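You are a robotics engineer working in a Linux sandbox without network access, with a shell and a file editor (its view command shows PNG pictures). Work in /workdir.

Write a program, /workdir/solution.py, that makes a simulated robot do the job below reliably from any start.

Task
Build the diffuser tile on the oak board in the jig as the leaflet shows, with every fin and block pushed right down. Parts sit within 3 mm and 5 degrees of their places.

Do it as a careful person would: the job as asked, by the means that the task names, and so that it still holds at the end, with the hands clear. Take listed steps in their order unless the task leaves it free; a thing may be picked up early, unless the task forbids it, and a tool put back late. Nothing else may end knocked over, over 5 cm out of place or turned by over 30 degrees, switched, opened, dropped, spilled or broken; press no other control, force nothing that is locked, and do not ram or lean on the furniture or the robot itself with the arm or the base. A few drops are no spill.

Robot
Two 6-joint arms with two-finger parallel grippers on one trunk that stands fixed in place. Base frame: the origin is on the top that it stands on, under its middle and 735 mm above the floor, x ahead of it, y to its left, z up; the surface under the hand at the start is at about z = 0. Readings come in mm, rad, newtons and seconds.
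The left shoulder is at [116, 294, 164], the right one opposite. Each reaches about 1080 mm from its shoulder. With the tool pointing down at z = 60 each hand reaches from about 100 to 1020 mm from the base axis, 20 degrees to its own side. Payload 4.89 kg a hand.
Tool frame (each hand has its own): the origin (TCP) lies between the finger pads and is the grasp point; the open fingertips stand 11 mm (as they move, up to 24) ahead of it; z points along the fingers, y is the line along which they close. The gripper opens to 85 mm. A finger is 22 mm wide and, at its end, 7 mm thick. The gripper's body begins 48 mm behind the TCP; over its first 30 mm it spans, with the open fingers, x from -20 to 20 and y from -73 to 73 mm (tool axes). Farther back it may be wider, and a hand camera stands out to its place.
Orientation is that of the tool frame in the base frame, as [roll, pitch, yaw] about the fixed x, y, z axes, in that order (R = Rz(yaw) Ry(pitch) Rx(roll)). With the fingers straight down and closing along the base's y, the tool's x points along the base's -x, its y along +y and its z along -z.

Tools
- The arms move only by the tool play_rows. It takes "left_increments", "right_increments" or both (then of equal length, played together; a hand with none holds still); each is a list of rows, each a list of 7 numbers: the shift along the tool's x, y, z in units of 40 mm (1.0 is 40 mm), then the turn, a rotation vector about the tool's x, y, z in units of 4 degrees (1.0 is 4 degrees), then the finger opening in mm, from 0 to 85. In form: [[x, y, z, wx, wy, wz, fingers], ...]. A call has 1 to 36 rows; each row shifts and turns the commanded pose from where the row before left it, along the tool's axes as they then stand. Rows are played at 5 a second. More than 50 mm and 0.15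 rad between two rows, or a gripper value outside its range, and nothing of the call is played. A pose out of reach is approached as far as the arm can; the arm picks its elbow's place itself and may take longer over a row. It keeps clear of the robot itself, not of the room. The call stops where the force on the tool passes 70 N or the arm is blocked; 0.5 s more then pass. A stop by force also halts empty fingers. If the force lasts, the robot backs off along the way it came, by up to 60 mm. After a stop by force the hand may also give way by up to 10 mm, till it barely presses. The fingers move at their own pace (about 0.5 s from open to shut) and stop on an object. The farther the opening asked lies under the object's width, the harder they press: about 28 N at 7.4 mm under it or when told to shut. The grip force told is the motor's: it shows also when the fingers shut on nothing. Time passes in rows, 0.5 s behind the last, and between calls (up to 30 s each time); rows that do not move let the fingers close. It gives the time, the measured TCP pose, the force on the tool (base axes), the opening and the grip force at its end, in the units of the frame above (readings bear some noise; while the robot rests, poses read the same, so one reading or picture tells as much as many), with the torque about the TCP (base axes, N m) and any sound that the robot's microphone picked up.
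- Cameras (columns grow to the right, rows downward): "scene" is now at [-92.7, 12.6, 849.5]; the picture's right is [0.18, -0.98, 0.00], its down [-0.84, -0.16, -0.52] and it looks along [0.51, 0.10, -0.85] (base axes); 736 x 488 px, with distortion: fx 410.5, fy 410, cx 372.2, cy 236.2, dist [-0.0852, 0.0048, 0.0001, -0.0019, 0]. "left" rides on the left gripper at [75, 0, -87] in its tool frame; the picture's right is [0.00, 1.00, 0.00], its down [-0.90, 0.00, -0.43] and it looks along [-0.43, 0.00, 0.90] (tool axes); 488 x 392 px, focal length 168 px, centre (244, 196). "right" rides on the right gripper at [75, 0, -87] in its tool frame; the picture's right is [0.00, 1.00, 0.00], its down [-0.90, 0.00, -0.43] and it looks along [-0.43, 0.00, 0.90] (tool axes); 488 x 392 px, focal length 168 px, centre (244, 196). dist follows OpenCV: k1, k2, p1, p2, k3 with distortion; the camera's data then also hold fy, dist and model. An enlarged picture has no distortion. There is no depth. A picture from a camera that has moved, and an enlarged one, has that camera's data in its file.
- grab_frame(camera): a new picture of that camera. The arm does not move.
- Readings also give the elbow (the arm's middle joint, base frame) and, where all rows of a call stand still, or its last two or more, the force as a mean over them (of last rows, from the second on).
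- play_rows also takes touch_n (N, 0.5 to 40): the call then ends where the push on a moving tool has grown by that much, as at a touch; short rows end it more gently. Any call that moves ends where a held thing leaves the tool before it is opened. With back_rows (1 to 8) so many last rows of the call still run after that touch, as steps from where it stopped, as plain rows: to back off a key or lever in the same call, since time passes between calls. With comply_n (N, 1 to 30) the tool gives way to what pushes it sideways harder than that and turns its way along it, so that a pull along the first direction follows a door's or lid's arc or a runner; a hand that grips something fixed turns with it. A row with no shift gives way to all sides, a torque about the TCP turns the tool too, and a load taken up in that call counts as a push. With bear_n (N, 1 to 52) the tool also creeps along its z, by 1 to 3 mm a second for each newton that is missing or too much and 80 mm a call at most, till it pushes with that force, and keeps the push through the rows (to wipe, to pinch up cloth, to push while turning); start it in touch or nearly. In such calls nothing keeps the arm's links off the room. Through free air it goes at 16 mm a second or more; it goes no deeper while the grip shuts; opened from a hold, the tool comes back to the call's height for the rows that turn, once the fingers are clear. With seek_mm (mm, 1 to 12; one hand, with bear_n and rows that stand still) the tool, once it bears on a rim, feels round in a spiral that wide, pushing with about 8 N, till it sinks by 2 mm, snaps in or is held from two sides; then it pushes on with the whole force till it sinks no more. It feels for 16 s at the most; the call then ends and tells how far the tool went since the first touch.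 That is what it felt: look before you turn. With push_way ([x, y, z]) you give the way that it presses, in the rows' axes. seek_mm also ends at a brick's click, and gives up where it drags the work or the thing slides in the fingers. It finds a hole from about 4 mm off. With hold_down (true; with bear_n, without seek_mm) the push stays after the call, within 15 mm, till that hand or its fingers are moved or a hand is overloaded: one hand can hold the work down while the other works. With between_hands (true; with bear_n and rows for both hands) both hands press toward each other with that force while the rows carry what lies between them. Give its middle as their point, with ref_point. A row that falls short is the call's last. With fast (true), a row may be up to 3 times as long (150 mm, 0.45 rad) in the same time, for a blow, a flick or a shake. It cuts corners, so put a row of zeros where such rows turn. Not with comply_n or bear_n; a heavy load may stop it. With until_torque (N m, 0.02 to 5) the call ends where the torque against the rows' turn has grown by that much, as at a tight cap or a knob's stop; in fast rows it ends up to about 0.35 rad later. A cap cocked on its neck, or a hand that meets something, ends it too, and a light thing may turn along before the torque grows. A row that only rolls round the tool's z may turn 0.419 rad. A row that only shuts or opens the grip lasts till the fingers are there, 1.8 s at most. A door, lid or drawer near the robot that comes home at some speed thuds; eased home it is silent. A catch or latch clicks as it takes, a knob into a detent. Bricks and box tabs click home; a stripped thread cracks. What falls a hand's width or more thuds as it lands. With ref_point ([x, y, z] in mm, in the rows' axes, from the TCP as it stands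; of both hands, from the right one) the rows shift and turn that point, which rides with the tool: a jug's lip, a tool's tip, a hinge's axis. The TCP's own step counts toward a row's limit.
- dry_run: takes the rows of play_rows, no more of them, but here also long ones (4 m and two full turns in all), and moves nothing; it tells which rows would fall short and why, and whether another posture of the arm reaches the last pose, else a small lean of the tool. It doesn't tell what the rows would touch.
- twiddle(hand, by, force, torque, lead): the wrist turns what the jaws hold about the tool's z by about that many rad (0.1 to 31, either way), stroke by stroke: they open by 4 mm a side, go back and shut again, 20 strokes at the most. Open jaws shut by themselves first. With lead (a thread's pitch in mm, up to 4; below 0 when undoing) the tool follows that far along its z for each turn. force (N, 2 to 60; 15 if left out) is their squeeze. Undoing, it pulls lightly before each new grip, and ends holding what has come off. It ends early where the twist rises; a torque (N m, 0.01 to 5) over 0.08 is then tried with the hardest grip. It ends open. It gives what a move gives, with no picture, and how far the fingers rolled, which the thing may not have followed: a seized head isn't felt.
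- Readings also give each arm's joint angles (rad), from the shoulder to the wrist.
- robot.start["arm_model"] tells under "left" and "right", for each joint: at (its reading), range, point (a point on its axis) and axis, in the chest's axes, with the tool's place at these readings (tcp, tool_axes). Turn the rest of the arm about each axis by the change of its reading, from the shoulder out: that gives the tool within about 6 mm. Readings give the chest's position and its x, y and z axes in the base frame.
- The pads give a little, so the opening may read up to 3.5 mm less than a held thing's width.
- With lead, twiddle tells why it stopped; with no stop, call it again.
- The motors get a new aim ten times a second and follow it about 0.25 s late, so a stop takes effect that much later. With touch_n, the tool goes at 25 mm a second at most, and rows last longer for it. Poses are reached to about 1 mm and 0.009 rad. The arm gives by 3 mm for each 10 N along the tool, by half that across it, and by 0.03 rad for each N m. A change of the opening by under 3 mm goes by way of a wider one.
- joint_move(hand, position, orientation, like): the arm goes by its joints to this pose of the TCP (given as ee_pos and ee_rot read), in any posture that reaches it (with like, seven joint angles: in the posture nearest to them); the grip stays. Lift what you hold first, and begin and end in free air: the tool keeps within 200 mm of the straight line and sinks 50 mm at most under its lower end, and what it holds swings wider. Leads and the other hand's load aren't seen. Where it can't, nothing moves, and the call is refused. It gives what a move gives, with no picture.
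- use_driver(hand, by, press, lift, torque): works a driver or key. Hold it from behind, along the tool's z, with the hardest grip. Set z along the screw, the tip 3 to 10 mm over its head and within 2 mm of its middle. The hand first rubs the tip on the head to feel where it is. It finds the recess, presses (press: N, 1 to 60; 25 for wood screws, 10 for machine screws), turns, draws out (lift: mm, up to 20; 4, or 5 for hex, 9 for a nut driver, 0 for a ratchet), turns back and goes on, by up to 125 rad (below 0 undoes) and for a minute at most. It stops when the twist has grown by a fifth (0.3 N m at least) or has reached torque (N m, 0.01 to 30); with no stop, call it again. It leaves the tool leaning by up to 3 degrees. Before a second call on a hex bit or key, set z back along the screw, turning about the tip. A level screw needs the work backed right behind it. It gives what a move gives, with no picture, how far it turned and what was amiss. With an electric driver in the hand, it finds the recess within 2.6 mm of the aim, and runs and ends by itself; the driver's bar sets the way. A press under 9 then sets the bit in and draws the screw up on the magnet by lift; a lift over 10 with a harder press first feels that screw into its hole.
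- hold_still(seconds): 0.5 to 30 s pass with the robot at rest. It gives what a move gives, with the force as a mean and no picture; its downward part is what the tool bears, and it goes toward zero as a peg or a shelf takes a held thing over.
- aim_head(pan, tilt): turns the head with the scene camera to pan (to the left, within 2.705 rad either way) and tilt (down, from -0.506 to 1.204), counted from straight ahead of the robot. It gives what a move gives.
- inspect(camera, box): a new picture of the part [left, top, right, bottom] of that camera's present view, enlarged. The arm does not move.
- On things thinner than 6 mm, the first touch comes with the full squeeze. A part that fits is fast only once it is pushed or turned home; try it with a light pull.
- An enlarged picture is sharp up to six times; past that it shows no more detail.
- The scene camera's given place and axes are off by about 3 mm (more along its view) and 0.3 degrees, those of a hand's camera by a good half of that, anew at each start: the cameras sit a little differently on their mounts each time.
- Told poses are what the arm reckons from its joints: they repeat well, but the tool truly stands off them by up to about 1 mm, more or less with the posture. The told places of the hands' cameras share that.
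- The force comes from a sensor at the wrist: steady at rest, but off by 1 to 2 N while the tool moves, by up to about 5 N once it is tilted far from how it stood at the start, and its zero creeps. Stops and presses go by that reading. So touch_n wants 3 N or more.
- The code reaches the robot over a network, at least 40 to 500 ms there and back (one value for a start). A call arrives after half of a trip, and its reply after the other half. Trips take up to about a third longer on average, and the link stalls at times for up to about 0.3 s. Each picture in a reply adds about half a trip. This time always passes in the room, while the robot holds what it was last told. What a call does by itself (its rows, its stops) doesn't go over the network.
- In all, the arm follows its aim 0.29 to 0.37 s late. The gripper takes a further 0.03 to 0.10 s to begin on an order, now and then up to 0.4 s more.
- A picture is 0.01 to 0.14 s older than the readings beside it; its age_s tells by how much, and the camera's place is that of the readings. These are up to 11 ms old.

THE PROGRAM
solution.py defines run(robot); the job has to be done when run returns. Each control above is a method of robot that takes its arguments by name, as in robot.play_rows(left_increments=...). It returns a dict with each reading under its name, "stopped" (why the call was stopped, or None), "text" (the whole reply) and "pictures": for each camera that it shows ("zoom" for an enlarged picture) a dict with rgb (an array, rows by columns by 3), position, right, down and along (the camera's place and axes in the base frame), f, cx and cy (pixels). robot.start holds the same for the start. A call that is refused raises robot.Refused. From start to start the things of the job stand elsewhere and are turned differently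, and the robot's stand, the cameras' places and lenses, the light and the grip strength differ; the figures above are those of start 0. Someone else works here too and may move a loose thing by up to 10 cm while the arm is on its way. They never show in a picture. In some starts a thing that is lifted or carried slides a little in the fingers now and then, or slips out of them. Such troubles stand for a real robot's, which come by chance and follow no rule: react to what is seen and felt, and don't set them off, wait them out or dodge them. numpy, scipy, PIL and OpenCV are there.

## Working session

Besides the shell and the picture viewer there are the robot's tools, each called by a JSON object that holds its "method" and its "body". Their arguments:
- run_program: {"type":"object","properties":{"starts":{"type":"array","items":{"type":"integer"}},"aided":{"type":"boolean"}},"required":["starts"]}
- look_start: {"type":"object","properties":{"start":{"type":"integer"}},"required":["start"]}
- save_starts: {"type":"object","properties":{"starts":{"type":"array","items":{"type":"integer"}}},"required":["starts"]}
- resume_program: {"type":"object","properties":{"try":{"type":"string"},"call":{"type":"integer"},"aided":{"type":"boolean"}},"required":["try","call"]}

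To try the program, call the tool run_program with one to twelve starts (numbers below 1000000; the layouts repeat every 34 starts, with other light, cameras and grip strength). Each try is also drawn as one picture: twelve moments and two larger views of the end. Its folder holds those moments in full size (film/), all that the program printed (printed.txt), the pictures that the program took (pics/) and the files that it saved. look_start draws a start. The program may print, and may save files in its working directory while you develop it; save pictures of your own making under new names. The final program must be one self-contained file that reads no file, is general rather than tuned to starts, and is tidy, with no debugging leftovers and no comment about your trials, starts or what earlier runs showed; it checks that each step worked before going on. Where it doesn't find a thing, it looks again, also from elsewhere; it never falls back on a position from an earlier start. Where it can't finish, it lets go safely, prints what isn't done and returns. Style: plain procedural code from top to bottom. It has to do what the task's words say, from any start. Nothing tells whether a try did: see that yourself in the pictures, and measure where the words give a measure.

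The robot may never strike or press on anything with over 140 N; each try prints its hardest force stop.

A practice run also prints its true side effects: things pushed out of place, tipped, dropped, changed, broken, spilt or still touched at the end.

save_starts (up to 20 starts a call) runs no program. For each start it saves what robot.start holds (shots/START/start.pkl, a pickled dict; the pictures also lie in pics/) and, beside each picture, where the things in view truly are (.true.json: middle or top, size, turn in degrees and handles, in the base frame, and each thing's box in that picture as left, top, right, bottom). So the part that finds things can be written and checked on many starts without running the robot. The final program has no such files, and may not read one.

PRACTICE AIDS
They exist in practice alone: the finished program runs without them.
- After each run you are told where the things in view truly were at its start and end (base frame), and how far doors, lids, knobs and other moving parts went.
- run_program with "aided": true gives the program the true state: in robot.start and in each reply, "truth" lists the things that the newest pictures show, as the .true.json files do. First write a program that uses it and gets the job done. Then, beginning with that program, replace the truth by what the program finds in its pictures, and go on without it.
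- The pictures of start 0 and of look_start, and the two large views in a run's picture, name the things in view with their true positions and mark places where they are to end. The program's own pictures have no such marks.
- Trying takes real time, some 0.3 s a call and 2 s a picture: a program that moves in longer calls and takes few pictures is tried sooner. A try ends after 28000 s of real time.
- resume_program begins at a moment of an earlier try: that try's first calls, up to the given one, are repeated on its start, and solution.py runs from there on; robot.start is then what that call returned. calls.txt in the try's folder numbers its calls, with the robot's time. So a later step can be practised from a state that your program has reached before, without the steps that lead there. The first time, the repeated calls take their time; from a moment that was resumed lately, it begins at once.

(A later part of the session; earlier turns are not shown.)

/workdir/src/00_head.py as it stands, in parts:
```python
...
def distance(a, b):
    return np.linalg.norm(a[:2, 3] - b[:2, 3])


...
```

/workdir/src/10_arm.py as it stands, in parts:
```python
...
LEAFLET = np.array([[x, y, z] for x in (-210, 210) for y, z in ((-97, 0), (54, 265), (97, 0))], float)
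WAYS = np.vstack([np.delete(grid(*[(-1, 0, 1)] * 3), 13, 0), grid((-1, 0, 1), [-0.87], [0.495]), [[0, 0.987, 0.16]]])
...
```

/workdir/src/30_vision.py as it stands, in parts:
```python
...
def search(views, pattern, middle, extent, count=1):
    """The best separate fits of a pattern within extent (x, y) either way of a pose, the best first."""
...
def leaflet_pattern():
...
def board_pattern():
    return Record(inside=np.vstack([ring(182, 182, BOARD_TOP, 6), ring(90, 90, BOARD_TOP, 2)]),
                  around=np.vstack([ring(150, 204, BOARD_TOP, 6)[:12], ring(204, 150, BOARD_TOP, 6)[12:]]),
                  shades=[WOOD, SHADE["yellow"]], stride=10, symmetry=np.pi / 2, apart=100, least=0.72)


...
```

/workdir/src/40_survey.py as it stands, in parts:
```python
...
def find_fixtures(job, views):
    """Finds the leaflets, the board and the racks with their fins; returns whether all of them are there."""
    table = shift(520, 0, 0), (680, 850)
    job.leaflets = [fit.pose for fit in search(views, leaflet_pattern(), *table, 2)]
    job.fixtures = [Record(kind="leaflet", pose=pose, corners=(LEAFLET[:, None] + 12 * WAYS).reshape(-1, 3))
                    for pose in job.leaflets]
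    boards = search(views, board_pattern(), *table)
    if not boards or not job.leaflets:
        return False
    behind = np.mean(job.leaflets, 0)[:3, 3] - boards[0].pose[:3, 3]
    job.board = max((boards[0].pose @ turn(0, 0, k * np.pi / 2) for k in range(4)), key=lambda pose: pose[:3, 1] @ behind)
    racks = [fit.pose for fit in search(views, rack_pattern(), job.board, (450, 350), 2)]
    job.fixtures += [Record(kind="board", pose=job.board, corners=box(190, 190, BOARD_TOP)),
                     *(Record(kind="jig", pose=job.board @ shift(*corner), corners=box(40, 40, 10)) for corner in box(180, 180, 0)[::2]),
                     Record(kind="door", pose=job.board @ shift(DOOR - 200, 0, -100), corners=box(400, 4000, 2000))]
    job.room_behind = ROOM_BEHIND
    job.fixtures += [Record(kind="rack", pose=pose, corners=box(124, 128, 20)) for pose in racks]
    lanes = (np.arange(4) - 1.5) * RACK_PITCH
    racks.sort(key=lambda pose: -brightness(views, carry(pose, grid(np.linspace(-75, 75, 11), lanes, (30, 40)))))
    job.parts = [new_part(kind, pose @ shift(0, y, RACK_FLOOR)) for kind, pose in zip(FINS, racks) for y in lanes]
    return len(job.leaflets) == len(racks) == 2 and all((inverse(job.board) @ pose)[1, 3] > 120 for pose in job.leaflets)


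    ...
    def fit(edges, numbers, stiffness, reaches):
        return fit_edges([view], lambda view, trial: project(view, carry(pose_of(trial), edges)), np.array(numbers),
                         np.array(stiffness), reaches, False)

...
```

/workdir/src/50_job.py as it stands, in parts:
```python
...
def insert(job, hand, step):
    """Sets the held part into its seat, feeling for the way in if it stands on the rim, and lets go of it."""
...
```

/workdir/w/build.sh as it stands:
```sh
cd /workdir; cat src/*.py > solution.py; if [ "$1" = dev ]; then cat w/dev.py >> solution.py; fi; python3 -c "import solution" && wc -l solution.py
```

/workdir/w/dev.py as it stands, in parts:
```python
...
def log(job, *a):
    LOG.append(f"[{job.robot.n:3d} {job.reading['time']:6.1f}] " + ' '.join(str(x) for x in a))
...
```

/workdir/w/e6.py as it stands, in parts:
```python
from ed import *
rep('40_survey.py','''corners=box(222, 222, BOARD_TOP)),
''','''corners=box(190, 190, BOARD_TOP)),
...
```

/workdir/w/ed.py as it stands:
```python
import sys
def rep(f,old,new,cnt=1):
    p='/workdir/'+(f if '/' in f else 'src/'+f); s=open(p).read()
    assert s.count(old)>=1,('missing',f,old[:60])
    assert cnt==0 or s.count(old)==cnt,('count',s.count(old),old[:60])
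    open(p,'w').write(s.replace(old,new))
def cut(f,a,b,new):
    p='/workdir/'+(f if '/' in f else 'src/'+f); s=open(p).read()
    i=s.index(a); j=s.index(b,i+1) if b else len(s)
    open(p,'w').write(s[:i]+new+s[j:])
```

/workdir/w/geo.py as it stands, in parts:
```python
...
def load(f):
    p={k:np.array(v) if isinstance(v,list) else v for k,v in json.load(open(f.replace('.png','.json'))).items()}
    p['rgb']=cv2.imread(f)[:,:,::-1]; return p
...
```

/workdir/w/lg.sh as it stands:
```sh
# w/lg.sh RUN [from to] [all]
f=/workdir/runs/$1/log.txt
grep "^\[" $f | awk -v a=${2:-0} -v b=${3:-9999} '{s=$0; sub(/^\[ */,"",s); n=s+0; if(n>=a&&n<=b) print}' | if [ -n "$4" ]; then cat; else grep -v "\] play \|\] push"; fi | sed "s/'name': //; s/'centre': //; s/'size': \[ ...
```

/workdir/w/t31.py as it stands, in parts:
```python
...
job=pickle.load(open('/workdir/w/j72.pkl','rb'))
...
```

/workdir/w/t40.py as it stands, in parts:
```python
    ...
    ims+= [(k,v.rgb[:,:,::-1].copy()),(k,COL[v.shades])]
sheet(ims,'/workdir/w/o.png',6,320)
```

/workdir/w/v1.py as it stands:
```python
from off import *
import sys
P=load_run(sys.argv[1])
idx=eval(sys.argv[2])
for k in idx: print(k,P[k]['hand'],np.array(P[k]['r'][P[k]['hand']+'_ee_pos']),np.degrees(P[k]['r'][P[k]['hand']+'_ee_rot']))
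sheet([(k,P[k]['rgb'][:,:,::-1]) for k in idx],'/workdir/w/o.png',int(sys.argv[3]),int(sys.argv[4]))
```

```bash
cd /workdir; cat > w/e1.py <<'E'
import sys; sys.path.insert(0,'/workdir/w')
from ed import *
rep('40_survey.py','''    job.leaflets = [fit.pose for fit in search(views, leaflet_pattern(), *table, 2)]
    job.fixtures = [Record(kind="leaflet", pose=pose, corners=(LEAFLET[:, None] + 12 * WAYS).reshape(-1, 3))
                    for pose in job.leaflets]
    boards = search(views, board_pattern(), *table)
''','''    boards = search(views, board_pattern(), *table)
    job.leaflets = [fit.pose for fit in search(views, leaflet_pattern(), *table, 4)
                    if all(150 < distance(fit.pose, board.pose) < 480 for board in boards)][:2]
    job.fixtures = [Record(kind="leaflet", pose=pose, corners=(LEAFLET[:, None] + 12 * WAYS).reshape(-1, 3))
                    for pose in job.leaflets]
''')
E
python w/e1.py; python - <<'E'
import json,glob,numpy as np
D=[]
for d in glob.glob('/workdir/shots/*/pics/000_scene.true.json'):
    T=json.load(open(d)); T=T if isinstance(T,list) else T.get('things',T)
    for n in ('left','right'):
        try:
            U=json.load(open(d.replace('scene',n))); T=T+(U if isinstance(U,list) else U.get('things',U))
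        except Exception as e: pass
    b=[t for t in T if 'board' in t['name']]; l=[t for t in T if 'leaflet' in t['name']]
    if b: D+=[np.hypot(*(np.array(t['centre'])-b[0]['centre'])[:2]) for t in l]
print(len(D), min(D or [0]), max(D or [0]))
import re
D=[]
for f in glob.glob('/workdir/runs/*/log.txt'):
    m=re.search(r"survey board \(([-\d.]+),([-\d.]+).*?leaf \['\(([-\d.]+),([-\d.]+).*?'\(([-\d.]+),([-\d.]+)",open(f).read())
    if m: v=np.array(m.groups(),float).reshape(3,2); D+=list(np.linalg.norm(v[1:]-v[0],axis=1))
print(len(D),np.sort(D)[[0,1,2,-4,-3,-2,-1]])
E
sh w/build.sh dev
```

```text
3 351.8763987538806 351.8763987538806
94 [258.76726996 272.96904586 273.00661164 416.852252   417.13974877
 417.59761733 494.14208483]
1575 solution.py
```

{"method": "run_program", "body": {"starts": [215,5008,5068,5065,5093,5081,5073,5010,5029,5051]}}

```text
start 215: the program ran to its end; ended at 854 s after 414 calls; force stops 0; side effects: none; picture: runs/031_start215/film.png
truly, at the start (base frame, mm): birch fin middle [742.0, 252.0, 29.0], turned -164.0 degrees; walnut fin middle [372.0, 98.0, 26.0], turned -109.0 degrees; birch fin middle [752.0, 217.0, 29.0], turned -164.0 degrees; walnut fin middle [338.0, 110.0, 26.0], turned -109.0 degrees; birch fin middle [763.0, 183.0, 29.0], turned -164.0 degrees; walnut fin middle [304.0, 122.0, 26.0], turned -109.0 degrees; birch fin middle [773.0, 148.0, 29.0], turned -164.0 degrees; walnut fin middle [270.0, 134.0, 26.0], turned -109.0 degrees; medium teal block middle [157.0, 91.0, 23.0], turned 167.0 degrees; short yellow block middle [902.0, 248.0, 13.0], turned 156.0 degrees; tall red block middle [75.0, 89.0, 32.0], turned -175.0 degrees; short yellow block middle [864.0, -11.0, 13.0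], turned -164.0 degrees; tall red block middle [236.0, -18.0, 32.0], turned 66.0 degrees; medium teal block middle [137.0, 9.0, 23.0], turned 148.0 degrees; tall red block middle [975.0, 63.0, 32.0], turned -19.0 degrees; medium teal block middle [319.0, 279.0, 23.0], turned 125.0 degrees
truly, at the end (base frame, mm): birch fin middle [530.0, 146.0, 35.0], turned -180.0 degrees; walnut fin middle [601.0, 76.0, 38.0], turned -90.0 degrees; birch fin middle [530.0, 98.0, 35.0], turned -180.0 degrees; walnut fin middle [554.0, 75.0, 38.0], turned -90.0 degrees; birch fin middle [530.0, 52.0, 35.0], turned -180.0 degrees; walnut fin middle [507.0, 75.0, 38.0], turned -90.0 degrees; birch fin middle [530.0, 5.0, 35.0], turned -180.0 degrees; walnut fin middle [460.0, 75.0, 38.0], turned -90.0 degrees; medium teal block middle [483.0, 75.0, 41.0], turned -180.0 degrees; short yellow block middle [531.0, 28.0, 31.0], turned 90.0 degrees; tall red block middle [530.0, 75.0, 50.0], turned -180.0 degrees; short yellow block middle [484.0, 122.0, 31.0], turned -180.0 degrees; tall red block middle [484.0, 28.0, 50.0], turned 90.0 degrees; medium teal block middle [530.0, 121.0, 41.0], turned -90.0 degrees; tall red block middle [577.0, 123.0, 50.0], turned -90.0 degrees; medium teal block middle [577.0, 28.0, 41.0], turned 90.0 degrees
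birch fin 1: the birch fin 1 is not right down
teal block of the back row: the teal part slipped out of the fingers
yellow block of the middle row: the yellow part slipped out of the fingers
The tile is built.
calls 414 pics 52 [411  851.0]

start 5008: the program ran to its end; ended at 1384 s after 553 calls; force stops 0; side effects: none; picture: runs/031_start5008/film.png
truly, at the start (base frame, mm): birch fin middle [225.0, -292.0, 29.0], turned -18.0 degrees; walnut fin middle [635.0, -213.0, 26.0], turned 90.0 degrees; birch fin middle [236.0, -258.0, 29.0], turned -18.0 degrees; walnut fin middle [671.0, -213.0, 26.0], turned 90.0 degrees; birch fin middle [247.0, -224.0, 29.0], turned -18.0 degrees; walnut fin middle [707.0, -213.0, 26.0], turned 90.0 degrees; birch fin middle [259.0, -190.0, 29.0], turned -18.0 degrees; walnut fin middle [743.0, -213.0, 26.0], turned 90.0 degrees; medium teal block middle [845.0, -195.0, 23.0], turned -106.0 degrees; short yellow block middle [67.0, -284.0, 13.0], turned 20.0 degrees; tall red block middle [926.0, -226.0, 32.0], turned 31.0 degrees; short yellow block middle [44.0, -103.0, 13.0], turned -1.0 degrees; tall red block middle [792.0, -86.0, 32.0], turned 53.0 degrees; medium teal block middle [926.0, -136.0, 23.0], turned -22.0 degrees; tall red block middle [87.0, -192.0, 32.0], turned -34.0 degrees; medium teal block middle [725.0, -351.0, 23.0], turned 16.0 degrees
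truly, at the end (base frame, mm): birch fin middle [471.0, -245.0, 35.0], turned 0.0 degrees; walnut fin middle [401.0, -174.0, 38.0], turned 90.0 degrees; birch fin middle [471.0, -198.0, 35.0], turned 0.0 degrees; walnut fin middle [448.0, -174.0, 38.0], turned 90.0 degrees; birch fin middle [471.0, -151.0, 35.0], turned 0.0 degrees; walnut fin middle [494.0, -175.0, 38.0], turned 90.0 degrees; birch fin middle [471.0, -104.0, 35.0], turned 0.0 degrees; walnut fin middle [541.0, -174.0, 38.0], turned 90.0 degrees; medium teal block middle [845.0, -195.0, 23.0], turned -106.0 degrees; short yellow block middle [471.0, -120.0, 38.0], turned -180.0 degrees; tall red block middle [926.0, -226.0, 32.0], turned 31.0 degrees; short yellow block middle [44.0, -103.0, 13.0], turned -1.0 degrees; tall red block middle [792.0, -86.0, 32.0], turned 53.0 degrees; medium teal block middle [926.0, -136.0, 23.0], turned -22.0 degrees; tall red block middle [87.0, -192.0, 32.0], turned -34.0 degrees; medium teal block middle [725.0, -351.0, 23.0], turned 16.0 degrees
birch fin 1: the birch part slipped out of the fingers
birch fin 1: stopped in row 1 (left hand): the held thing left the tool; the commanded pose is now the measured one
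birch fin 4: the birch part slipped out of the fingers
birch fin 4: the birch part slipped out of the fingers
birch fin 4: stopped in row 1 (right hand): the held thing left the tool; the commanded pose is now the measured one
yellow block of the back row: the yellow block of the back row is not right down
yellow block of the back row: the fingers did not close on the yellow part
yellow block of the back row: the fingers did not close on the yellow part
yellow block of the back row: the fingers did not close on the yellow part
yellow block of the back row: the fingers did not close on the yellow part
yellow block of the back row: the fingers did not close on the yellow part
yellow block of the back row: the fingers did not close on the yellow part
yellow block of the back row: the fingers did not close on the yellow part
yellow block of the back row: the fingers did not close on the yellow part
yellow block of the back row: the fingers did not close on the yellow part
yellow block of the back row: the fingers did not close on the yellow part
yellow block of the back row: the fingers did not close on the yellow part
yellow block of the back row: the fingers did not close on the yellow part
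Stopped: gave up on the yellow block of the back row. Not done: yellow block of the back row, teal block of the back row, red block of the back row, yellow block of the middle row, teal block of the middle row, red block of the middle row, yellow block of the front row, teal block of the front row, red block of the front row.
calls 553 pics 98 [549 1378.5]

start 5068: the program ran to its end; ended at 815 s after 385 calls; force stops 0; side effects: none; picture: runs/031_start5068/film.png
truly, at the start (base frame, mm): birch fin middle [783.0, 75.0, 29.0], turned 168.0 degrees; walnut fin middle [387.0, 135.0, 26.0], turned -102.0 degrees; birch fin middle [775.0, 40.0, 29.0], turned 168.0 degrees; walnut fin middle [352.0, 143.0, 26.0], turned -102.0 degrees; birch fin middle [768.0, 5.0, 29.0], turned 168.0 degrees; walnut fin middle [317.0, 150.0, 26.0], turned -102.0 degrees; birch fin middle [761.0, -31.0, 29.0], turned 168.0 degrees; walnut fin middle [282.0, 158.0, 26.0], turned -102.0 degrees; medium teal block middle [321.0, -24.0, 23.0], turned -71.0 degrees; short yellow block middle [894.0, 267.0, 13.0], turned -151.0 degrees; tall red block middle [114.0, 156.0, 32.0], turned 86.0 degrees; short yellow block middle [946.0, 89.0, 13.0], turned -165.0 degrees; tall red block middle [213.0, 31.0, 32.0], turned 68.0 degrees; medium teal block middle [79.0, 86.0, 23.0], turned -137.0 degrees; tall red block middle [947.0, -51.0, 32.0], turned -58.0 degrees; medium teal block middle [192.0, 182.0, 23.0], turned -174.0 degrees
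truly, at the end (base frame, mm): birch fin middle [531.0, 145.0, 35.0], turned 180.0 degrees; walnut fin middle [601.0, 74.0, 38.0], turned -90.0 degrees; birch fin middle [531.0, 98.0, 35.0], turned 180.0 degrees; walnut fin middle [554.0, 74.0, 38.0], turned -90.0 degrees; birch fin middle [531.0, 51.0, 35.0], turned 180.0 degrees; walnut fin middle [507.0, 74.0, 38.0], turned -90.0 degrees; birch fin middle [530.0, 4.0, 35.0], turned 180.0 degrees; walnut fin middle [460.0, 74.0, 38.0], turned -90.0 degrees; medium teal block middle [577.0, 27.0, 41.0], turned -90.0 degrees; short yellow block middle [531.0, 27.0, 31.0], turned 0.0 degrees; tall red block middle [530.0, 74.0, 50.0], turned 90.0 degrees; short yellow block middle [484.0, 122.0, 31.0], turned 90.0 degrees; tall red block middle [483.0, 27.0, 50.0], turned 90.0 degrees; medium teal block middle [531.0, 122.0, 41.0], turned -90.0 degrees; tall red block middle [577.0, 122.0, 50.0], turned -90.0 degrees; medium teal block middle [484.0, 74.0, 41.0], turned -90.0 degrees
birch fin 4: the birch part slipped out of the fingers
birch fin 4: stopped in row 3 (left hand): the held thing left the tool; the commanded pose is now the measured one
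yellow block of the back row: the yellow part slipped out of the fingers
yellow block of the back row: the yellow block of the back row is not right down
The tile is built.
calls 385 pics 42 [382  811.0]

start 5065: the program ran to its end; ended at 833 s after 348 calls; force stops 0; side effects: none; picture: runs/031_start5065/film.png
truly, at the start (base frame, mm): birch fin middle [810.0, 95.0, 29.0], turned 170.0 degrees; walnut fin middle [444.0, 112.0, 26.0], turned -87.0 degrees; birch fin middle [803.0, 59.0, 29.0], turned 170.0 degrees; walnut fin middle [408.0, 110.0, 26.0], turned -87.0 degrees; birch fin middle [797.0, 24.0, 29.0], turned 170.0 degrees; walnut fin middle [372.0, 108.0, 26.0], turned -87.0 degrees; birch fin middle [791.0, -12.0, 29.0], turned 170.0 degrees; walnut fin middle [336.0, 106.0, 26.0], turned -87.0 degrees; medium teal block middle [252.0, 130.0, 23.0], turned -141.0 degrees; short yellow block middle [998.0, 170.0, 13.0], turned -174.0 degrees; tall red block middle [137.0, 135.0, 32.0], turned -180.0 degrees; short yellow block middle [947.0, 3.0, 13.0], turned -167.0 degrees; tall red block middle [227.0, 57.0, 32.0], turned -142.0 degrees; medium teal block middle [244.0, -15.0, 23.0], turned 137.0 degrees; tall red block middle [1062.0, 89.0, 32.0], turned 126.0 degrees; medium teal block middle [289.0, 300.0, 23.0], turned -141.0 degrees
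truly, at the end (base frame, mm): birch fin middle [580.0, 145.0, 35.0], turned 180.0 degrees; walnut fin middle [651.0, 74.0, 38.0], turned -90.0 degrees; birch fin middle [580.0, 98.0, 35.0], turned 180.0 degrees; walnut fin middle [604.0, 74.0, 38.0], turned -90.0 degrees; birch fin middle [580.0, 51.0, 35.0], turned -180.0 degrees; walnut fin middle [557.0, 74.0, 38.0], turned -90.0 degrees; birch fin middle [580.0, 4.0, 35.0], turned -180.0 degrees; walnut fin middle [509.0, 75.0, 38.0], turned -90.0 degrees; medium teal block middle [627.0, 27.0, 41.0], turned -90.0 degrees; short yellow block middle [532.0, 121.0, 31.0], turned 90.0 degrees; tall red block middle [580.0, 74.0, 50.0], turned -180.0 degrees; short yellow block middle [627.0, 74.0, 31.0], turned 90.0 degrees; tall red block middle [533.0, 27.0, 50.0], turned -90.0 degrees; medium teal block middle [533.0, 74.0, 41.0], turned -180.0 degrees; tall red block middle [627.0, 122.0, 50.0], turned 90.0 degrees; medium teal block middle [581.0, 121.0, 41.0], turned -180.0 degrees
The tile is built.
calls 348 pics 37 [345  828.4]

start 5093: the program ran to its end; ended at 908 s after 408 calls; force stops 0; side effects: none; picture: runs/031_start5093/film.png
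truly, at the start (base frame, mm): birch fin middle [774.0, 197.0, 29.0], turned -167.0 degrees; walnut fin middle [371.0, 165.0, 26.0], turned -96.0 degrees; birch fin middle [782.0, 162.0, 29.0], turned -167.0 degrees; walnut fin middle [335.0, 169.0, 26.0], turned -96.0 degrees; birch fin middle [790.0, 127.0, 29.0], turned -167.0 degrees; walnut fin middle [300.0, 173.0, 26.0], turned -96.0 degrees; birch fin middle [798.0, 92.0, 29.0], turned -167.0 degrees; walnut fin middle [264.0, 176.0, 26.0], turned -96.0 degrees; medium teal block middle [191.0, 76.0, 23.0], turned -152.0 degrees; short yellow block middle [933.0, 154.0, 13.0], turned -173.0 degrees; tall red block middle [98.0, 196.0, 32.0], turned 175.0 degrees; short yellow block middle [934.0, -70.0, 13.0], turned 175.0 degrees; tall red block middle [273.0, -3.0, 32.0], turned -146.0 degrees; medium teal block middle [115.0, 124.0, 23.0], turned -141.0 degrees; tall red block middle [1045.0, -37.0, 32.0], turned -56.0 degrees; medium teal block middle [191.0, 160.0, 23.0], turned 171.0 degrees
truly, at the end (base frame, mm): birch fin middle [530.0, 145.0, 35.0], turned -180.0 degrees; walnut fin middle [601.0, 75.0, 38.0], turned -90.0 degrees; birch fin middle [530.0, 98.0, 35.0], turned -180.0 degrees; walnut fin middle [554.0, 75.0, 38.0], turned -90.0 degrees; birch fin middle [530.0, 4.0, 35.0], turned -180.0 degrees; walnut fin middle [507.0, 75.0, 38.0], turned -90.0 degrees; birch fin middle [530.0, 51.0, 35.0], turned -180.0 degrees; walnut fin middle [460.0, 75.0, 38.0], turned -90.0 degrees; medium teal block middle [483.0, 74.0, 41.0], turned -90.0 degrees; short yellow block middle [530.0, 28.0, 31.0], turned 180.0 degrees; tall red block middle [531.0, 75.0, 50.0], turned 90.0 degrees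; short yellow block middle [484.0, 122.0, 31.0], turned -180.0 degrees; tall red block middle [483.0, 27.0, 50.0], turned 180.0 degrees; medium teal block middle [530.0, 122.0, 41.0], turned -90.0 degrees; tall red block middle [577.0, 122.0, 50.0], turned -90.0 degrees; medium teal block middle [577.0, 28.0, 41.0], turned -180.0 degrees
birch fin 3: the birch part slipped out of the fingers
birch fin 3: stopped in row 1 (left hand): the held thing left the tool; the commanded pose is now the measured one
birch fin 4: the birch part slipped out of the fingers
red block of the middle row: the red part slipped out of the fingers
The tile is built.
calls 408 pics 49 [405  904.1]

start 5081: the program ran to its end; ended at 731 s after 373 calls; force stops 0; side effects: none; picture: runs/031_start5081/film.png
truly, at the start (base frame, mm): birch fin middle [801.0, 254.0, 29.0], turned 178.0 degrees; walnut fin middle [415.0, 154.0, 26.0], turned -75.0 degrees; birch fin middle [800.0, 218.0, 29.0], turned 178.0 degrees; walnut fin middle [381.0, 145.0, 26.0], turned -75.0 degrees; birch fin middle [799.0, 182.0, 29.0], turned 178.0 degrees; walnut fin middle [346.0, 135.0, 26.0], turned -75.0 degrees; birch fin middle [798.0, 146.0, 29.0], turned 178.0 degrees; walnut fin middle [311.0, 126.0, 26.0], turned -75.0 degrees; medium teal block middle [243.0, 82.0, 23.0], turned -175.0 degrees; short yellow block middle [874.0, 62.0, 13.0], turned -152.0 degrees; tall red block middle [153.0, 145.0, 32.0], turned 175.0 degrees; short yellow block middle [948.0, 40.0, 13.0], turned -168.0 degrees; tall red block middle [240.0, -4.0, 32.0], turned -75.0 degrees; medium teal block middle [139.0, 21.0, 23.0], turned -173.0 degrees; tall red block middle [1026.0,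 26.0, 32.0], turned 136.0 degrees; medium teal block middle [350.0, 270.0, 23.0], turned 177.0 degrees
truly, at the end (base frame, mm): birch fin middle [581.0, 145.0, 35.0], turned 180.0 degrees; walnut fin middle [651.0, 74.0, 38.0], turned -90.0 degrees; birch fin middle [581.0, 98.0, 35.0], turned 180.0 degrees; walnut fin middle [604.0, 74.0, 38.0], turned -90.0 degrees; birch fin middle [581.0, 51.0, 35.0], turned 180.0 degrees; walnut fin middle [557.0, 74.0, 38.0], turned -90.0 degrees; birch fin middle [580.0, 4.0, 35.0], turned 180.0 degrees; walnut fin middle [510.0, 74.0, 38.0], turned -90.0 degrees; medium teal block middle [534.0, 74.0, 41.0], turned 180.0 degrees; short yellow block middle [580.0, 27.0, 31.0], turned 180.0 degrees; tall red block middle [581.0, 74.0, 50.0], turned 180.0 degrees; short yellow block middle [534.0, 121.0, 31.0], turned -90.0 degrees; tall red block middle [533.0, 27.0, 50.0], turned -90.0 degrees; medium teal block middle [580.0, 121.0, 41.0], turned -90.0 degrees; tall red block middle [627.0, 121.0, 50.0], turned 90.0 degrees; medium teal block middle [628.0, 27.0, 41.0], turned -180.0 degrees
red block of the middle row: the fingers did not close on the red part
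The tile is built.
calls 373 pics 43 [370  728.2]

start 5073: the program ran to its end; ended at 693 s after 343 calls; force stops 0; side effects: none; picture: runs/031_start5073/film.png
truly, at the start (base frame, mm): birch fin middle [745.0, 87.0, 29.0], turned -178.0 degrees; walnut fin middle [388.0, 120.0, 26.0], turned -100.0 degrees; birch fin middle [746.0, 51.0, 29.0], turned -178.0 degrees; walnut fin middle [353.0, 126.0, 26.0], turned -100.0 degrees; birch fin middle [747.0, 15.0, 29.0], turned -178.0 degrees; walnut fin middle [317.0, 132.0, 26.0], turned -100.0 degrees; birch fin middle [749.0, -21.0, 29.0], turned -178.0 degrees; walnut fin middle [282.0, 138.0, 26.0], turned -100.0 degrees; medium teal block middle [291.0, 1.0, 23.0], turned 168.0 degrees; short yellow block middle [850.0, 165.0, 13.0], turned 172.0 degrees; tall red block middle [120.0, 69.0, 32.0], turned 179.0 degrees; short yellow block middle [906.0, 53.0, 13.0], turned -159.0 degrees; tall red block middle [219.0, -3.0, 32.0], turned -128.0 degrees; medium teal block middle [91.0, -8.0, 23.0], turned -91.0 degrees; tall red block middle [775.0, 171.0, 32.0], turned 164.0 degrees; medium teal block middle [144.0, 149.0, 23.0], turned -66.0 degrees
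truly, at the end (base frame, mm): birch fin middle [530.0, 4.0, 35.0], turned 180.0 degrees; walnut fin middle [601.0, 74.0, 38.0], turned -90.0 degrees; birch fin middle [530.0, 98.0, 35.0], turned -180.0 degrees; walnut fin middle [554.0, 74.0, 38.0], turned -90.0 degrees; birch fin middle [530.0, 145.0, 35.0], turned 180.0 degrees; walnut fin middle [506.0, 74.0, 38.0], turned -90.0 degrees; birch fin middle [530.0, 51.0, 35.0], turned 180.0 degrees; walnut fin middle [459.0, 74.0, 38.0], turned -90.0 degrees; medium teal block middle [577.0, 27.0, 41.0], turned -90.0 degrees; short yellow block middle [530.0, 28.0, 31.0], turned 90.0 degrees; tall red block middle [577.0, 121.0, 50.0], turned -180.0 degrees; short yellow block middle [577.0, 74.0, 31.0], turned 180.0 degrees; tall red block middle [530.0, 74.0, 50.0], turned -90.0 degrees; medium teal block middle [530.0, 122.0, 41.0], turned 180.0 degrees; tall red block middle [483.0, 28.0, 50.0], turned 180.0 degrees; medium teal block middle [483.0, 74.0, 41.0], turned 0.0 degrees
The tile is built.
calls 343 pics 36 [340  690.1]

start 5010: the program ran to its end; ended at 949 s after 454 calls; force stops 0; side effects: none; picture: runs/031_start5010/film.png
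truly, at the start (base frame, mm): birch fin middle [738.0, 106.0, 29.0], turned -170.0 degrees; walnut fin middle [387.0, 84.0, 26.0], turned -96.0 degrees; birch fin middle [744.0, 70.0, 29.0], turned -170.0 degrees; walnut fin middle [351.0, 88.0, 26.0], turned -96.0 degrees; birch fin middle [751.0, 35.0, 29.0], turned -170.0 degrees; walnut fin middle [316.0, 92.0, 26.0], turned -96.0 degrees; birch fin middle [757.0, 0.0, 29.0], turned -170.0 degrees; walnut fin middle [280.0, 96.0, 26.0], turned -96.0 degrees; medium teal block middle [174.0, 100.0, 23.0], turned 72.0 degrees; short yellow block middle [942.0, 135.0, 13.0], turned 158.0 degrees; tall red block middle [82.0, 170.0, 32.0], turned -177.0 degrees; short yellow block middle [911.0, -50.0, 13.0], turned -149.0 degrees; tall red block middle [216.0, 19.0, 32.0], turned 179.0 degrees; medium teal block middle [89.0, 46.0, 23.0], turned -163.0 degrees; tall red block middle [812.0, 194.0, 32.0], turned 150.0 degrees; medium teal block middle [309.0, 249.0, 23.0], turned -163.0 degrees
truly, at the end (base frame, mm): birch fin middle [530.0, 4.0, 35.0], turned 180.0 degrees; walnut fin middle [601.0, 75.0, 38.0], turned -90.0 degrees; birch fin middle [530.0, 51.0, 35.0], turned 180.0 degrees; walnut fin middle [554.0, 75.0, 38.0], turned -90.0 degrees; birch fin middle [530.0, 98.0, 35.0], turned 180.0 degrees; walnut fin middle [507.0, 75.0, 38.0], turned -90.0 degrees; birch fin middle [530.0, 145.0, 35.0], turned 180.0 degrees; walnut fin middle [460.0, 75.0, 38.0], turned -90.0 degrees; medium teal block middle [483.0, 75.0, 41.0], turned 90.0 degrees; tall red block middle [578.0, 122.0, 50.0], turned 0.0 degrees; short yellow block middle [483.0, 123.0, 31.0], turned 180.0 degrees; tall red block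 middle [530.0, 75.0, 50.0], turned 180.0 degrees; medium teal block middle [531.0, 122.0, 41.0], turned 179.0 degrees; tall red block middle [483.0, 27.0, 50.0], turned 90.0 degrees; medium teal block middle [577.0, 27.0, 41.0], turned -90.0 degrees; short yellow block middle [530.0, 27.0, 31.0], turned -90.0 degrees
teal block of the back row: the teal part slipped out of the fingers
teal block of the middle row: the teal block of the middle row is not right down
teal block of the front row: the teal part slipped out of the fingers
red block of the front row: the red part slipped out of the fingers
red block of the front row: the red part slipped out of the fingers
red block of the front row: the red part slipped out of the fingers
The tile is built.
calls 454 pics 62 [451  945.5]

start 5029: the program ran to its end; ended at 753 s after 352 calls; force stops 0; side effects: none; picture: runs/031_start5029/film.png
truly, at the start (base frame, mm): birch fin middle [827.0, 72.0, 29.0], turned 162.0 degrees; walnut fin middle [433.0, 192.0, 26.0], turned -105.0 degrees; birch fin middle [816.0, 38.0, 29.0], turned 162.0 degrees; walnut fin middle [398.0, 202.0, 26.0], turned -105.0 degrees; birch fin middle [804.0, 4.0, 29.0], turned 162.0 degrees; walnut fin middle [363.0, 211.0, 26.0], turned -105.0 degrees; birch fin middle [793.0, -30.0, 29.0], turned 162.0 degrees; walnut fin middle [329.0, 221.0, 26.0], turned -105.0 degrees; medium teal block middle [213.0, 103.0, 23.0], turned 174.0 degrees; short yellow block middle [918.0, 151.0, 13.0], turned 172.0 degrees; tall red block middle [306.0, 48.0, 32.0], turned 167.0 degrees; short yellow block middle [937.0, -58.0, 13.0], turned 154.0 degrees; tall red block middle [256.0, -16.0, 32.0], turned 98.0 degrees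; medium teal block middle [173.0, 27.0, 23.0], turned -161.0 degrees; tall red block middle [997.0, 79.0, 32.0], turned 90.0 degrees; medium teal block middle [253.0, 234.0, 23.0], turned 164.0 degrees
truly, at the end (base frame, mm): birch fin middle [580.0, 51.0, 35.0], turned 180.0 degrees; walnut fin middle [651.0, 75.0, 38.0], turned -90.0 degrees; birch fin middle [580.0, 4.0, 35.0], turned 180.0 degrees; walnut fin middle [603.0, 75.0, 38.0], turned -90.0 degrees; birch fin middle [580.0, 98.0, 35.0], turned 180.0 degrees; walnut fin middle [556.0, 75.0, 38.0], turned -90.0 degrees; birch fin middle [580.0, 145.0, 35.0], turned -180.0 degrees; walnut fin middle [510.0, 75.0, 38.0], turned -90.0 degrees; medium teal block middle [627.0, 27.0, 41.0], turned 180.0 degrees; tall red block middle [533.0, 27.0, 50.0], turned 180.0 degrees; tall red block middle [580.0, 74.0, 50.0], turned 90.0 degrees; medium teal block middle [580.0, 121.0, 41.0], turned -90.0 degrees; tall red block middle [627.0, 122.0, 50.0], turned 0.0 degrees; medium teal block middle [533.0, 74.0, 41.0], turned 180.0 degrees; short yellow block middle [627.0, 74.0, 31.0], turned 90.0 degrees; grooved oak board middle [580.0, 75.0, 9.0], turned 180.0 degrees
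The tile is built.
calls 352 pics 37 [349  749.1]

start 5051: the program ran to its end; ended at 787 s after 396 calls; force stops 0; side effects: none; picture: runs/031_start5051/film.png
truly, at the start (base frame, mm): birch fin middle [795.0, 75.0, 29.0], turned 168.0 degrees; walnut fin middle [384.0, 149.0, 26.0], turned -73.0 degrees; birch fin middle [788.0, 39.0, 29.0], turned 168.0 degrees; walnut fin middle [349.0, 139.0, 26.0], turned -73.0 degrees; birch fin middle [781.0, 4.0, 29.0], turned 168.0 degrees; walnut fin middle [315.0, 128.0, 26.0], turned -73.0 degrees; birch fin middle [774.0, -31.0, 29.0], turned 168.0 degrees; walnut fin middle [280.0, 118.0, 26.0], turned -73.0 degrees; medium teal block middle [197.0, 80.0, 23.0], turned -173.0 degrees; short yellow block middle [895.0, 190.0, 13.0], turned -147.0 degrees; tall red block middle [134.0, 112.0, 32.0], turned -8.0 degrees; short yellow block middle [906.0, -23.0, 13.0], turned 163.0 degrees; tall red block middle [204.0, 18.0, 32.0], turned -89.0 degrees; medium teal block middle [121.0, 8.0, 23.0], turned 162.0 degrees; tall red block middle [999.0, -52.0, 32.0], turned -37.0 degrees; medium teal block middle [272.0, 274.0, 23.0], turned -173.0 degrees
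truly, at the end (base frame, mm): birch fin middle [530.0, 145.0, 35.0], turned -180.0 degrees; walnut fin middle [601.0, 75.0, 38.0], turned -90.0 degrees; birch fin middle [530.0, 98.0, 35.0], turned -180.0 degrees; walnut fin middle [553.0, 75.0, 38.0], turned -90.0 degrees; birch fin middle [530.0, 51.0, 35.0], turned -180.0 degrees; walnut fin middle [507.0, 75.0, 38.0], turned -90.0 degrees; birch fin middle [530.0, 4.0, 35.0], turned -180.0 degrees; walnut fin middle [459.0, 75.0, 38.0], turned -90.0 degrees; medium teal block middle [576.0, 28.0, 41.0], turned 180.0 degrees; short yellow block middle [530.0, 27.0, 31.0], turned -180.0 degrees; tall red block middle [483.0, 27.0, 50.0], turned 0.0 degrees; short yellow block middle [483.0, 122.0, 31.0], turned 90.0 degrees; tall red block middle [530.0, 75.0, 50.0], turned -90.0 degrees; medium teal block middle [484.0, 75.0, 41.0], turned -90.0 degrees; tall red block middle [577.0, 121.0, 50.0], turned -90.0 degrees; medium teal block middle [530.0, 122.0, 41.0], turned -180.0 degrees
red block of the back row: the fingers did not close on the red part
yellow block of the middle row: the yellow part slipped out of the fingers
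The tile is built.
calls 396 pics 52 [393  783.7]
```

```bash
cd /workdir; W=200 sh w/lg.sh 031_start5008 0 9999 all | grep -n -B14 -A8 "yellow block of the back row is not" | cut -c1-220; echo; W=200 sh w/lg.sh 031_start5008 0 9999 | grep "calibrate"; echo == 5068;  W=200 sh w/lg.sh 031_start5068 0 9999 all | grep -B8 -A12 "yellow part slipped"; echo == 5010; W=200 sh w/lg.sh 031_start5010 0 9999 all | grep -B9 -A9 "middle row is not"; echo == 215; W=200 sh w/lg.sh 031_start215 0 9999 all | grep -B12 -A9 "fin 1 is not"
```

```text
64-[296  646.1] push left 2.7 f [-1.1 -1.   6.2]
65-[300  652.8] push tips -0.2 at 12
66-[301  653.9] press_home walnut fin 4 done
67-[306  672.9] look_closely #44 l y(66.7,-283.7,0.0,19.2)
68-[310  684.6] grasp l yellow [40. 40. 26.] (64.8,-278.2,32.7,109.2) tilt 15 open 70.0 gap 15 w 40.0 RELAY
69-[316  701.3] set_down l (260.7,-87.3,32.7,-83.5)
70-[321  717.7] look_closely #45 r NOT SEEN yellow(258.9,-81.5,0.0,96.4)None
71-[329  735.6] fit_part #48 yellow score 0.89 mid [259.3 -81.9  12.9] yaw 6 tilt 177 TRUE None
72-[333  748.9] look_closely #49 r y(255.7,-81.3,0.0,11.5)
73-[337  757.2] grasp r yellow [40. 40. 26.] (255.7,-81.3,33.5,-78.5) tilt 0 open 62.0 gap 14 w 40.0 
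74-[342  764.7] push left 2.5 f [-0.2  1.9  7.7]
75-[349  776.4] push tips 14.0 at 12
76-[351  779.6] push tips 14.0 at 25
77-[353  783.1] push tips 14.0 at 38
78:[354  784.2] SETBACK in press_home the yellow block of the back row is not right down [('right', '(470.4,-127.6,130.0,-90.3)', 0.0)]
79-[365  802.9] fit_part #52 yellow score 0.40 mid [ 470.9 -121.8   38.6] yaw -47 tilt 95 TRUE None
80-[369  825.3] SETBACK in grasp the fingers did not close on the yellow part [('left', '(469.6,-126.9,59.7,-86.7)', 53.2)]
81-[378  841.8] fit_part #55 yellow score 0.38 mid [ 468.9 -121.6   39.2] yaw 179 tilt 94 TRUE None
82-[383  867.3] SETBACK in grasp the fingers did not close on the yellow part [('right', '(470.3,-126.9,60.3,-92.5)', 52.8)]
83-[393  888.1] fit_part #58 yellow score 0.47 mid [ 470.4 -125.1   38. ] yaw -68 tilt 75 TRUE None
84-[397  910.5] SETBACK in grasp the fingers did not close on the yellow part [('left', '(468.1,-126.4,59.6,-89.5)', 53.5)]
85-[405  926.1] fit_part #61 yellow score 0.32 mid [ 469.  -121.6   37.1] yaw -97 tilt 94 TRUE None
86-[413  940.4] fit_part #64 yellow score 0.33 mid [ 468.3 -118.8   39.6] yaw 0 tilt 86 TRUE None

[ 42  111.9] calibrate left True board (469.8,-174.9,-0.2,0.0) mount [ 72.2   0.6 -85.4]
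[ 56  147.1] calibrate right True board (470.0,-174.8,-0.1,-0.1) mount [ 74.2   0.4 -89. ]
== 5068
[144  313.6] press_home walnut fin 3 done
[146  316.0] look_closely #22 l w(282.2,157.3,6.0,77.7)
[150  325.5] grasp l walnut [167.   6.  40.] (282.2,157.3,49.9,-102.3) tilt 0 open 28.0 gap 5 w 6.0 
[153  333.6] push left 1.7 f [-0.5 -0.9  3.2]
[157  340.9] push tips -0.1 at 12
[158  342.2] press_home walnut fin 4 done
[161  347.0] look_closely #23 l y(894.9,267.1,0.0,28.4)
[165  355.9] grasp l yellow [40. 40. 26.] (894.9,267.1,33.5,-61.6) tilt 0 open 62.0 gap 14 w 40.0 
[166  359.5] SETBACK in play the yellow part slipped out of the fingers [('left', '(531.7,28.3,134.2,-90.3)', 28.0)]
[171  372.5] push tips -4.1 at 12
[172  373.9] SETBACK in press_home the yellow block of the back row is not right down [('left', '(530.6,27.8,130.0,-90.2)', 0.0)]
[182  386.4] fit_part #26 yellow score 0.56 mid [663.2 145.3  19.3] yaw 120 tilt 15 TRUE None
[188  399.2] fit_part #29 yellow score 0.89 mid [663.4 145.2  16.9] yaw 122 tilt 15 TRUE None
[193  416.4] grasp l yellow [40. 40. 26.] (666.7,149.2,36.7,121.7) tilt 15 open 70.0 gap 9 w 40.4 RELAY
[198  428.4] set_down l (532.7,255.9,33.5,71.1)
[201  430.8] look_closely #30 l y(533.3,255.7,0.0,69.8)
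[206  440.8] grasp l yellow [40. 40. 26.] (533.3,255.7,33.5,69.8) tilt 0 open 62.0 gap 14 w 40.4 
[210  448.4] push left 0.2 f [-0.3 -0.6 -0.6]
[214  457.3] push tips 0.0 at 12
[215  458.8] press_home yellow block of the back row done
[217  461.1] look_closely #31 l t(320.7,-23.6,0.0,18.0)
== 5010
[231  497.3] look_closely #31 l y(742.7,225.4,0.0,66.5)
[235  506.0] grasp l yellow [40. 40. 26.] (742.7,225.4,33.5,-23.5) tilt 0 open 62.0 gap 14 w 40.0 
[239  513.7] push left 0.1 f [ 0.3 -0.5 -0.5]
[243  522.4] push tips -0.2 at 12
[244  523.9] press_home yellow block of the middle row done
[248  529.1] look_closely #32 l t(172.1,103.3,0.0,-9.7)
[252  537.9] grasp l teal [40. 40. 46.] (172.1,103.3,53.5,-99.7) tilt 0 open 62.0 gap 34 w 40.0 
[259  550.1] push left 24.3 f [ 0.1  0.3 -1.3]
[264  558.2] push tips 32.0 at 12
[265  559.2] SETBACK in press_home the teal block of the middle row is not right down [('left', '(482.1,75.4,130.0,-89.9)', 0.0)]
[272  568.8] fit_part #35 teal score 0.82 mid [483.1  78.   64.8] yaw -1 tilt 139 TRUE None
[277  587.1] grasp l teal [40. 40. 46.] (483.7,92.9,91.2,89.4) tilt 26 open 70.0 gap 14 w 40.0 RELAY
[283  601.6] set_down l (538.3,255.1,52.7,162.7)
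[285  603.4] look_closely #36 l t(534.5,257.4,0.0,75.1)
[289  612.0] grasp l teal [40. 40. 46.] (534.5,257.4,53.5,165.1) tilt 0 open 62.0 gap 34 w 40.0 
[292  620.3] push left 1.3 f [-0.2 -0.5 -1. ]
[296  627.8] push tips 0.1 at 12
[297  629.0] press_home teal block of the middle row done
[300  632.8] look_closely #37 l r(216.2,19.4,0.0,88.4)
== 215
[ 27   63.1] survey board (532.0,74.3,0.0,-179.7) leaf ['(821.0,-157.6,0.0,179.7)', '(195.2,-172.0,0.0,0.3)'] b(772.1,148.2,6.0,16.6) w(372.9,99.3,6.0,70.9) y(213.1,263.7,0.0,76.6) y(865.3,-10.2,0.0,1
[ 37  105.4] push tips -3.6 at 12
[ 38  106.8] calibrate left True board (529.7,74.3,0.5,-179.9) mount [ 75.9  -2.2 -90.8]
[ 41  112.1] look_closely #15 l b(772.5,146.6,6.0,16.5)
[ 45  121.5] grasp l birch [167.   6.  46.] (772.5,146.6,55.9,-163.5) tilt 0 open 28.0 gap 9 w 5.9 
[ 49  129.1] push left 2.3 f [-0.8  0.4  6.2]
[ 53  136.2] push tips -1.9 at 12
[ 54  137.4] SETBACK in press_home the birch fin 1 is not right down [('left', '(529.9,3.8,130.0,-179.9)', 0.0)]
[ 62  148.8] fit_part #18 birch score 0.33 mid [530.6   3.4  37.5] yaw 0 tilt 1 TRUE None
[ 66  168.9] push tips -1.1 at 12
[ 67  170.1] press_home birch fin 1 done
[ 71  174.8] look_closely #19 l b(762.2,181.2,6.0,16.5)
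[ 75  184.0] grasp l birch [167.   6.  46.] (762.2,181.2,55.9,-163.5) tilt 0 open 28.0 gap 9 w 5.9 
[ 80  193.3] push left 4.5 f [-0.5  0.2  2.4]
[ 84  199.8] push tips -1.5 at 12
[ 85  201.1] press_home birch fin 2 done
[ 89  205.8] look_closely #20 l b(752.1,215.7,6.0,16.5)
```

```bash
cd /workdir; python - <<'E'
import re,glob,collections
cal=[]; ins=collections.defaultdict(list)
for f in sorted(glob.glob('runs/*/log.txt')):
    run=f.split('/')[1]
    if run[:3] not in ('014','015','025','031'): continue
    L=open(f).read().split('\n'); kind=None
    for i,l in enumerate(L):
        if 'calibrate' in l and 'True' in l and 'push tips' in L[i-1]:
            m=re.search(r'board \([^,]+,[^,]+,([-\d.]+)',l); t=float(re.search(r'tips ([-\d.]+)',L[i-1]).group(1)); cal.append((t,round(float(m.group(1))+t-max(min(t,2),-2),1)))
        m=re.search(r'grasp . (\w+)',l)
        if m: kind=m.group(1)
        m=re.search(r'push left ([-\d.]+) f \[(.*)\]',l)
        if m and kind: ins[kind].append((float(m.group(1)),float(m.group(2).split()[2]),run))
print(sorted(cal))
import numpy as np
for k,v in ins.items():
    a=np.array([x[:2] for x in v]); print(k,len(v),'left pct',np.percentile(a[:,0],[5,50,90]).round(1),'f',np.percentile(a[:,1],[5,50,90]).round(1))
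    if k in('yellow','teal'): print('   ',[x for x in v if x[0]>1.2 or x[1]>2])
    else: print('   ',[x for x in v if x[0]>5])
E
python w/v1.py 031_start5008 44,45,49 3 600; cp w/o.png w/a.png;  python w/v1.py 031_start5010 32,31,36 3 600; python -c "
import cv2,numpy as np
cv2.imwrite('/workdir/w/o.png',np.vstack([cv2.imread('/workdir/w/a.png'),cv2.imread('/workdir/w/o.png')]))"
```

```text
[(-3.6, -1.1), (-1.0, -0.7), (-0.7, -0.2), (-0.7, 0.0), (-0.6, -0.9), (-0.6, -0.4), (-0.5, -0.9), (-0.5, -0.4), (-0.5, -0.1), (-0.4, -0.8), (-0.4, -0.3), (-0.4, -0.2), (-0.4, -0.2), (-0.3, -0.3), (-0.3, -0.2), (-0.3, -0.1), (-0.2, -0.3), (-0.1, -0.4), (-0.1, -0.3), (-0.1, -0.3), (-0.1, 0.1), (0.0, -0.3), (-0.0, -0.3), (0.0, -0.1), (0.0, 0.0), (0.1, -0.5), (0.1, -0.2), (0.2, -0.1), (0.2, 0.5), (0.4, -0.3), (0.7, 0.8)]
birch 185 left pct [1.3 2.8 8.3] f [0.9 5.1 8.8]
    [(6.8, 1.2, '014_start0'), (6.9, 1.4, '014_start0'), (9.2, 1.4, '014_start0'), (5.9, 1.2, '014_start0'), (11.8, 2.1, '014_start0'), (5.7, 1.5, '014_start0'), (5.1, 10.8, '014_start101'), (6.1, 1.1, '014_start68'), (5.1, 12.1, '014_start68'), (7.3, 1.6, '014_start72'), (8.1, 2.3, '014_start72'), (8.5, 1.4, '014_start72'), (7.9, 1.4, '014_start72'), (6.5, 1.6, '014_start72'), (8.1, 2.1, '014_start72'), (13.4, 1.7, '014_start72'), (10.0, 1.5, '014_start72'), (9.1, 1.0, '014_start72'), (12.9, 1.5, '014_start72'), (10.6, -0.7, '014_start72'), (12.8, 2.3, '014_start72'), (7.1, 0.9, '014_start83'), (12.1, 1.1, '014_start83'), (13.9, 0.6, '014_start83'), (13.7, 0.9, '014_start83'), (13.5, 0.7, '014_start83'), (13.8, 0.9, '014_start83'), (13.7, 0.9, '014_start83'), (17.7, 2.0, '014_start83'), (5.3, 7.8, '014_start93'), (6.2, 1.2, '014_start93'), (7.8, 0.9, '015_start105'), (10.6, 0.5, '015_start105'), (9.9, 2.7, '015_start89'),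 (9.1, 1.3, '015_start89'), (5.9, 1.2, '025_start205'), (6.7, 1.1, '025_start207'), (7.3, 0.6, '031_start5010')]
walnut 135 left pct [1.1 2.  4. ] f [1.1 4.4 7.5]
    [(7.0, 0.2, '014_start0'), (7.1, 0.6, '014_start0'), (7.0, 0.9, '014_start0'), (26.4, 1.0, '014_start0'), (26.6, 1.8, '014_start0'), (6.5, 1.6, '014_start0'), (20.6, 1.2, '014_start78'), (6.7, 0.7, '015_start83'), (7.1, 1.4, '025_start205'), (5.2, 2.1, '025_start208'), (6.1, 2.0, '025_start210'), (7.1, 1.1, '031_start5008')]
yellow 110 left pct [-0.4  0.3  7.6] f [-0.6  0.4  1.5]
    [(12.5, 1.8, '014_start0'), (12.4, 1.4, '014_start0'), (12.3, 1.4, '014_start0'), (12.2, 1.4, '014_start0'), (12.3, 1.4, '014_start0'), (12.2, 1.5, '014_start0'), (7.7, 1.4, '014_start0'), (7.9, 1.6, '014_start0'), (7.8, 1.4, '014_start0'), (7.6, 1.5, '014_start0'), (7.7, 1.4, '014_start0'), (7.8, 1.3, '014_start0'), (7.6, 1.5, '014_start0'), (7.0, 1.6, '014_start0'), (6.9, 2.3, '014_start0'), (7.0, 2.0, '014_start0'), (6.9, 1.9, '014_start0'), (6.9, 0.6, '014_start0'), (2.5, 7.7, '031_start5008')]
teal 91 left pct [-0.9  0.5  0.9] f [-0.8  0.   1. ]
    [(1.5, 1.5, '014_start78'), (1.3, 0.8, '025_start209'), (1.3, -0.4, '025_start214'), (1.3, 1.0, '031_start215'), (24.3, -1.3, '031_start5010'), (1.3, -1.0, '031_start5010')]
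red 90 left pct [1.4 2.3 3.4] f [2.5 5.  8. ]
    [(7.2, 0.9, '015_start105'), (5.4, 12.1, '031_start5010'), (7.9, 1.4, '031_start5051')]
44 left [  57.1 -284.6  113. ] [-179.8   15.1  126.4]
45 right [259.9 -81.3 113.5] [ 179.6   -0.2 -173.5]
49 right [259.5 -82.5 112.9] [180.   -0.1 -84.3]
32 left [173.4 102.4 133.3] [-179.8   -0.1 -106.3]
31 left [743.7 225.  113.6] [-180.     0.2  -24.1]
36 left [532.9 257.1 133.6] [179.9  -0.2 162.8]
```

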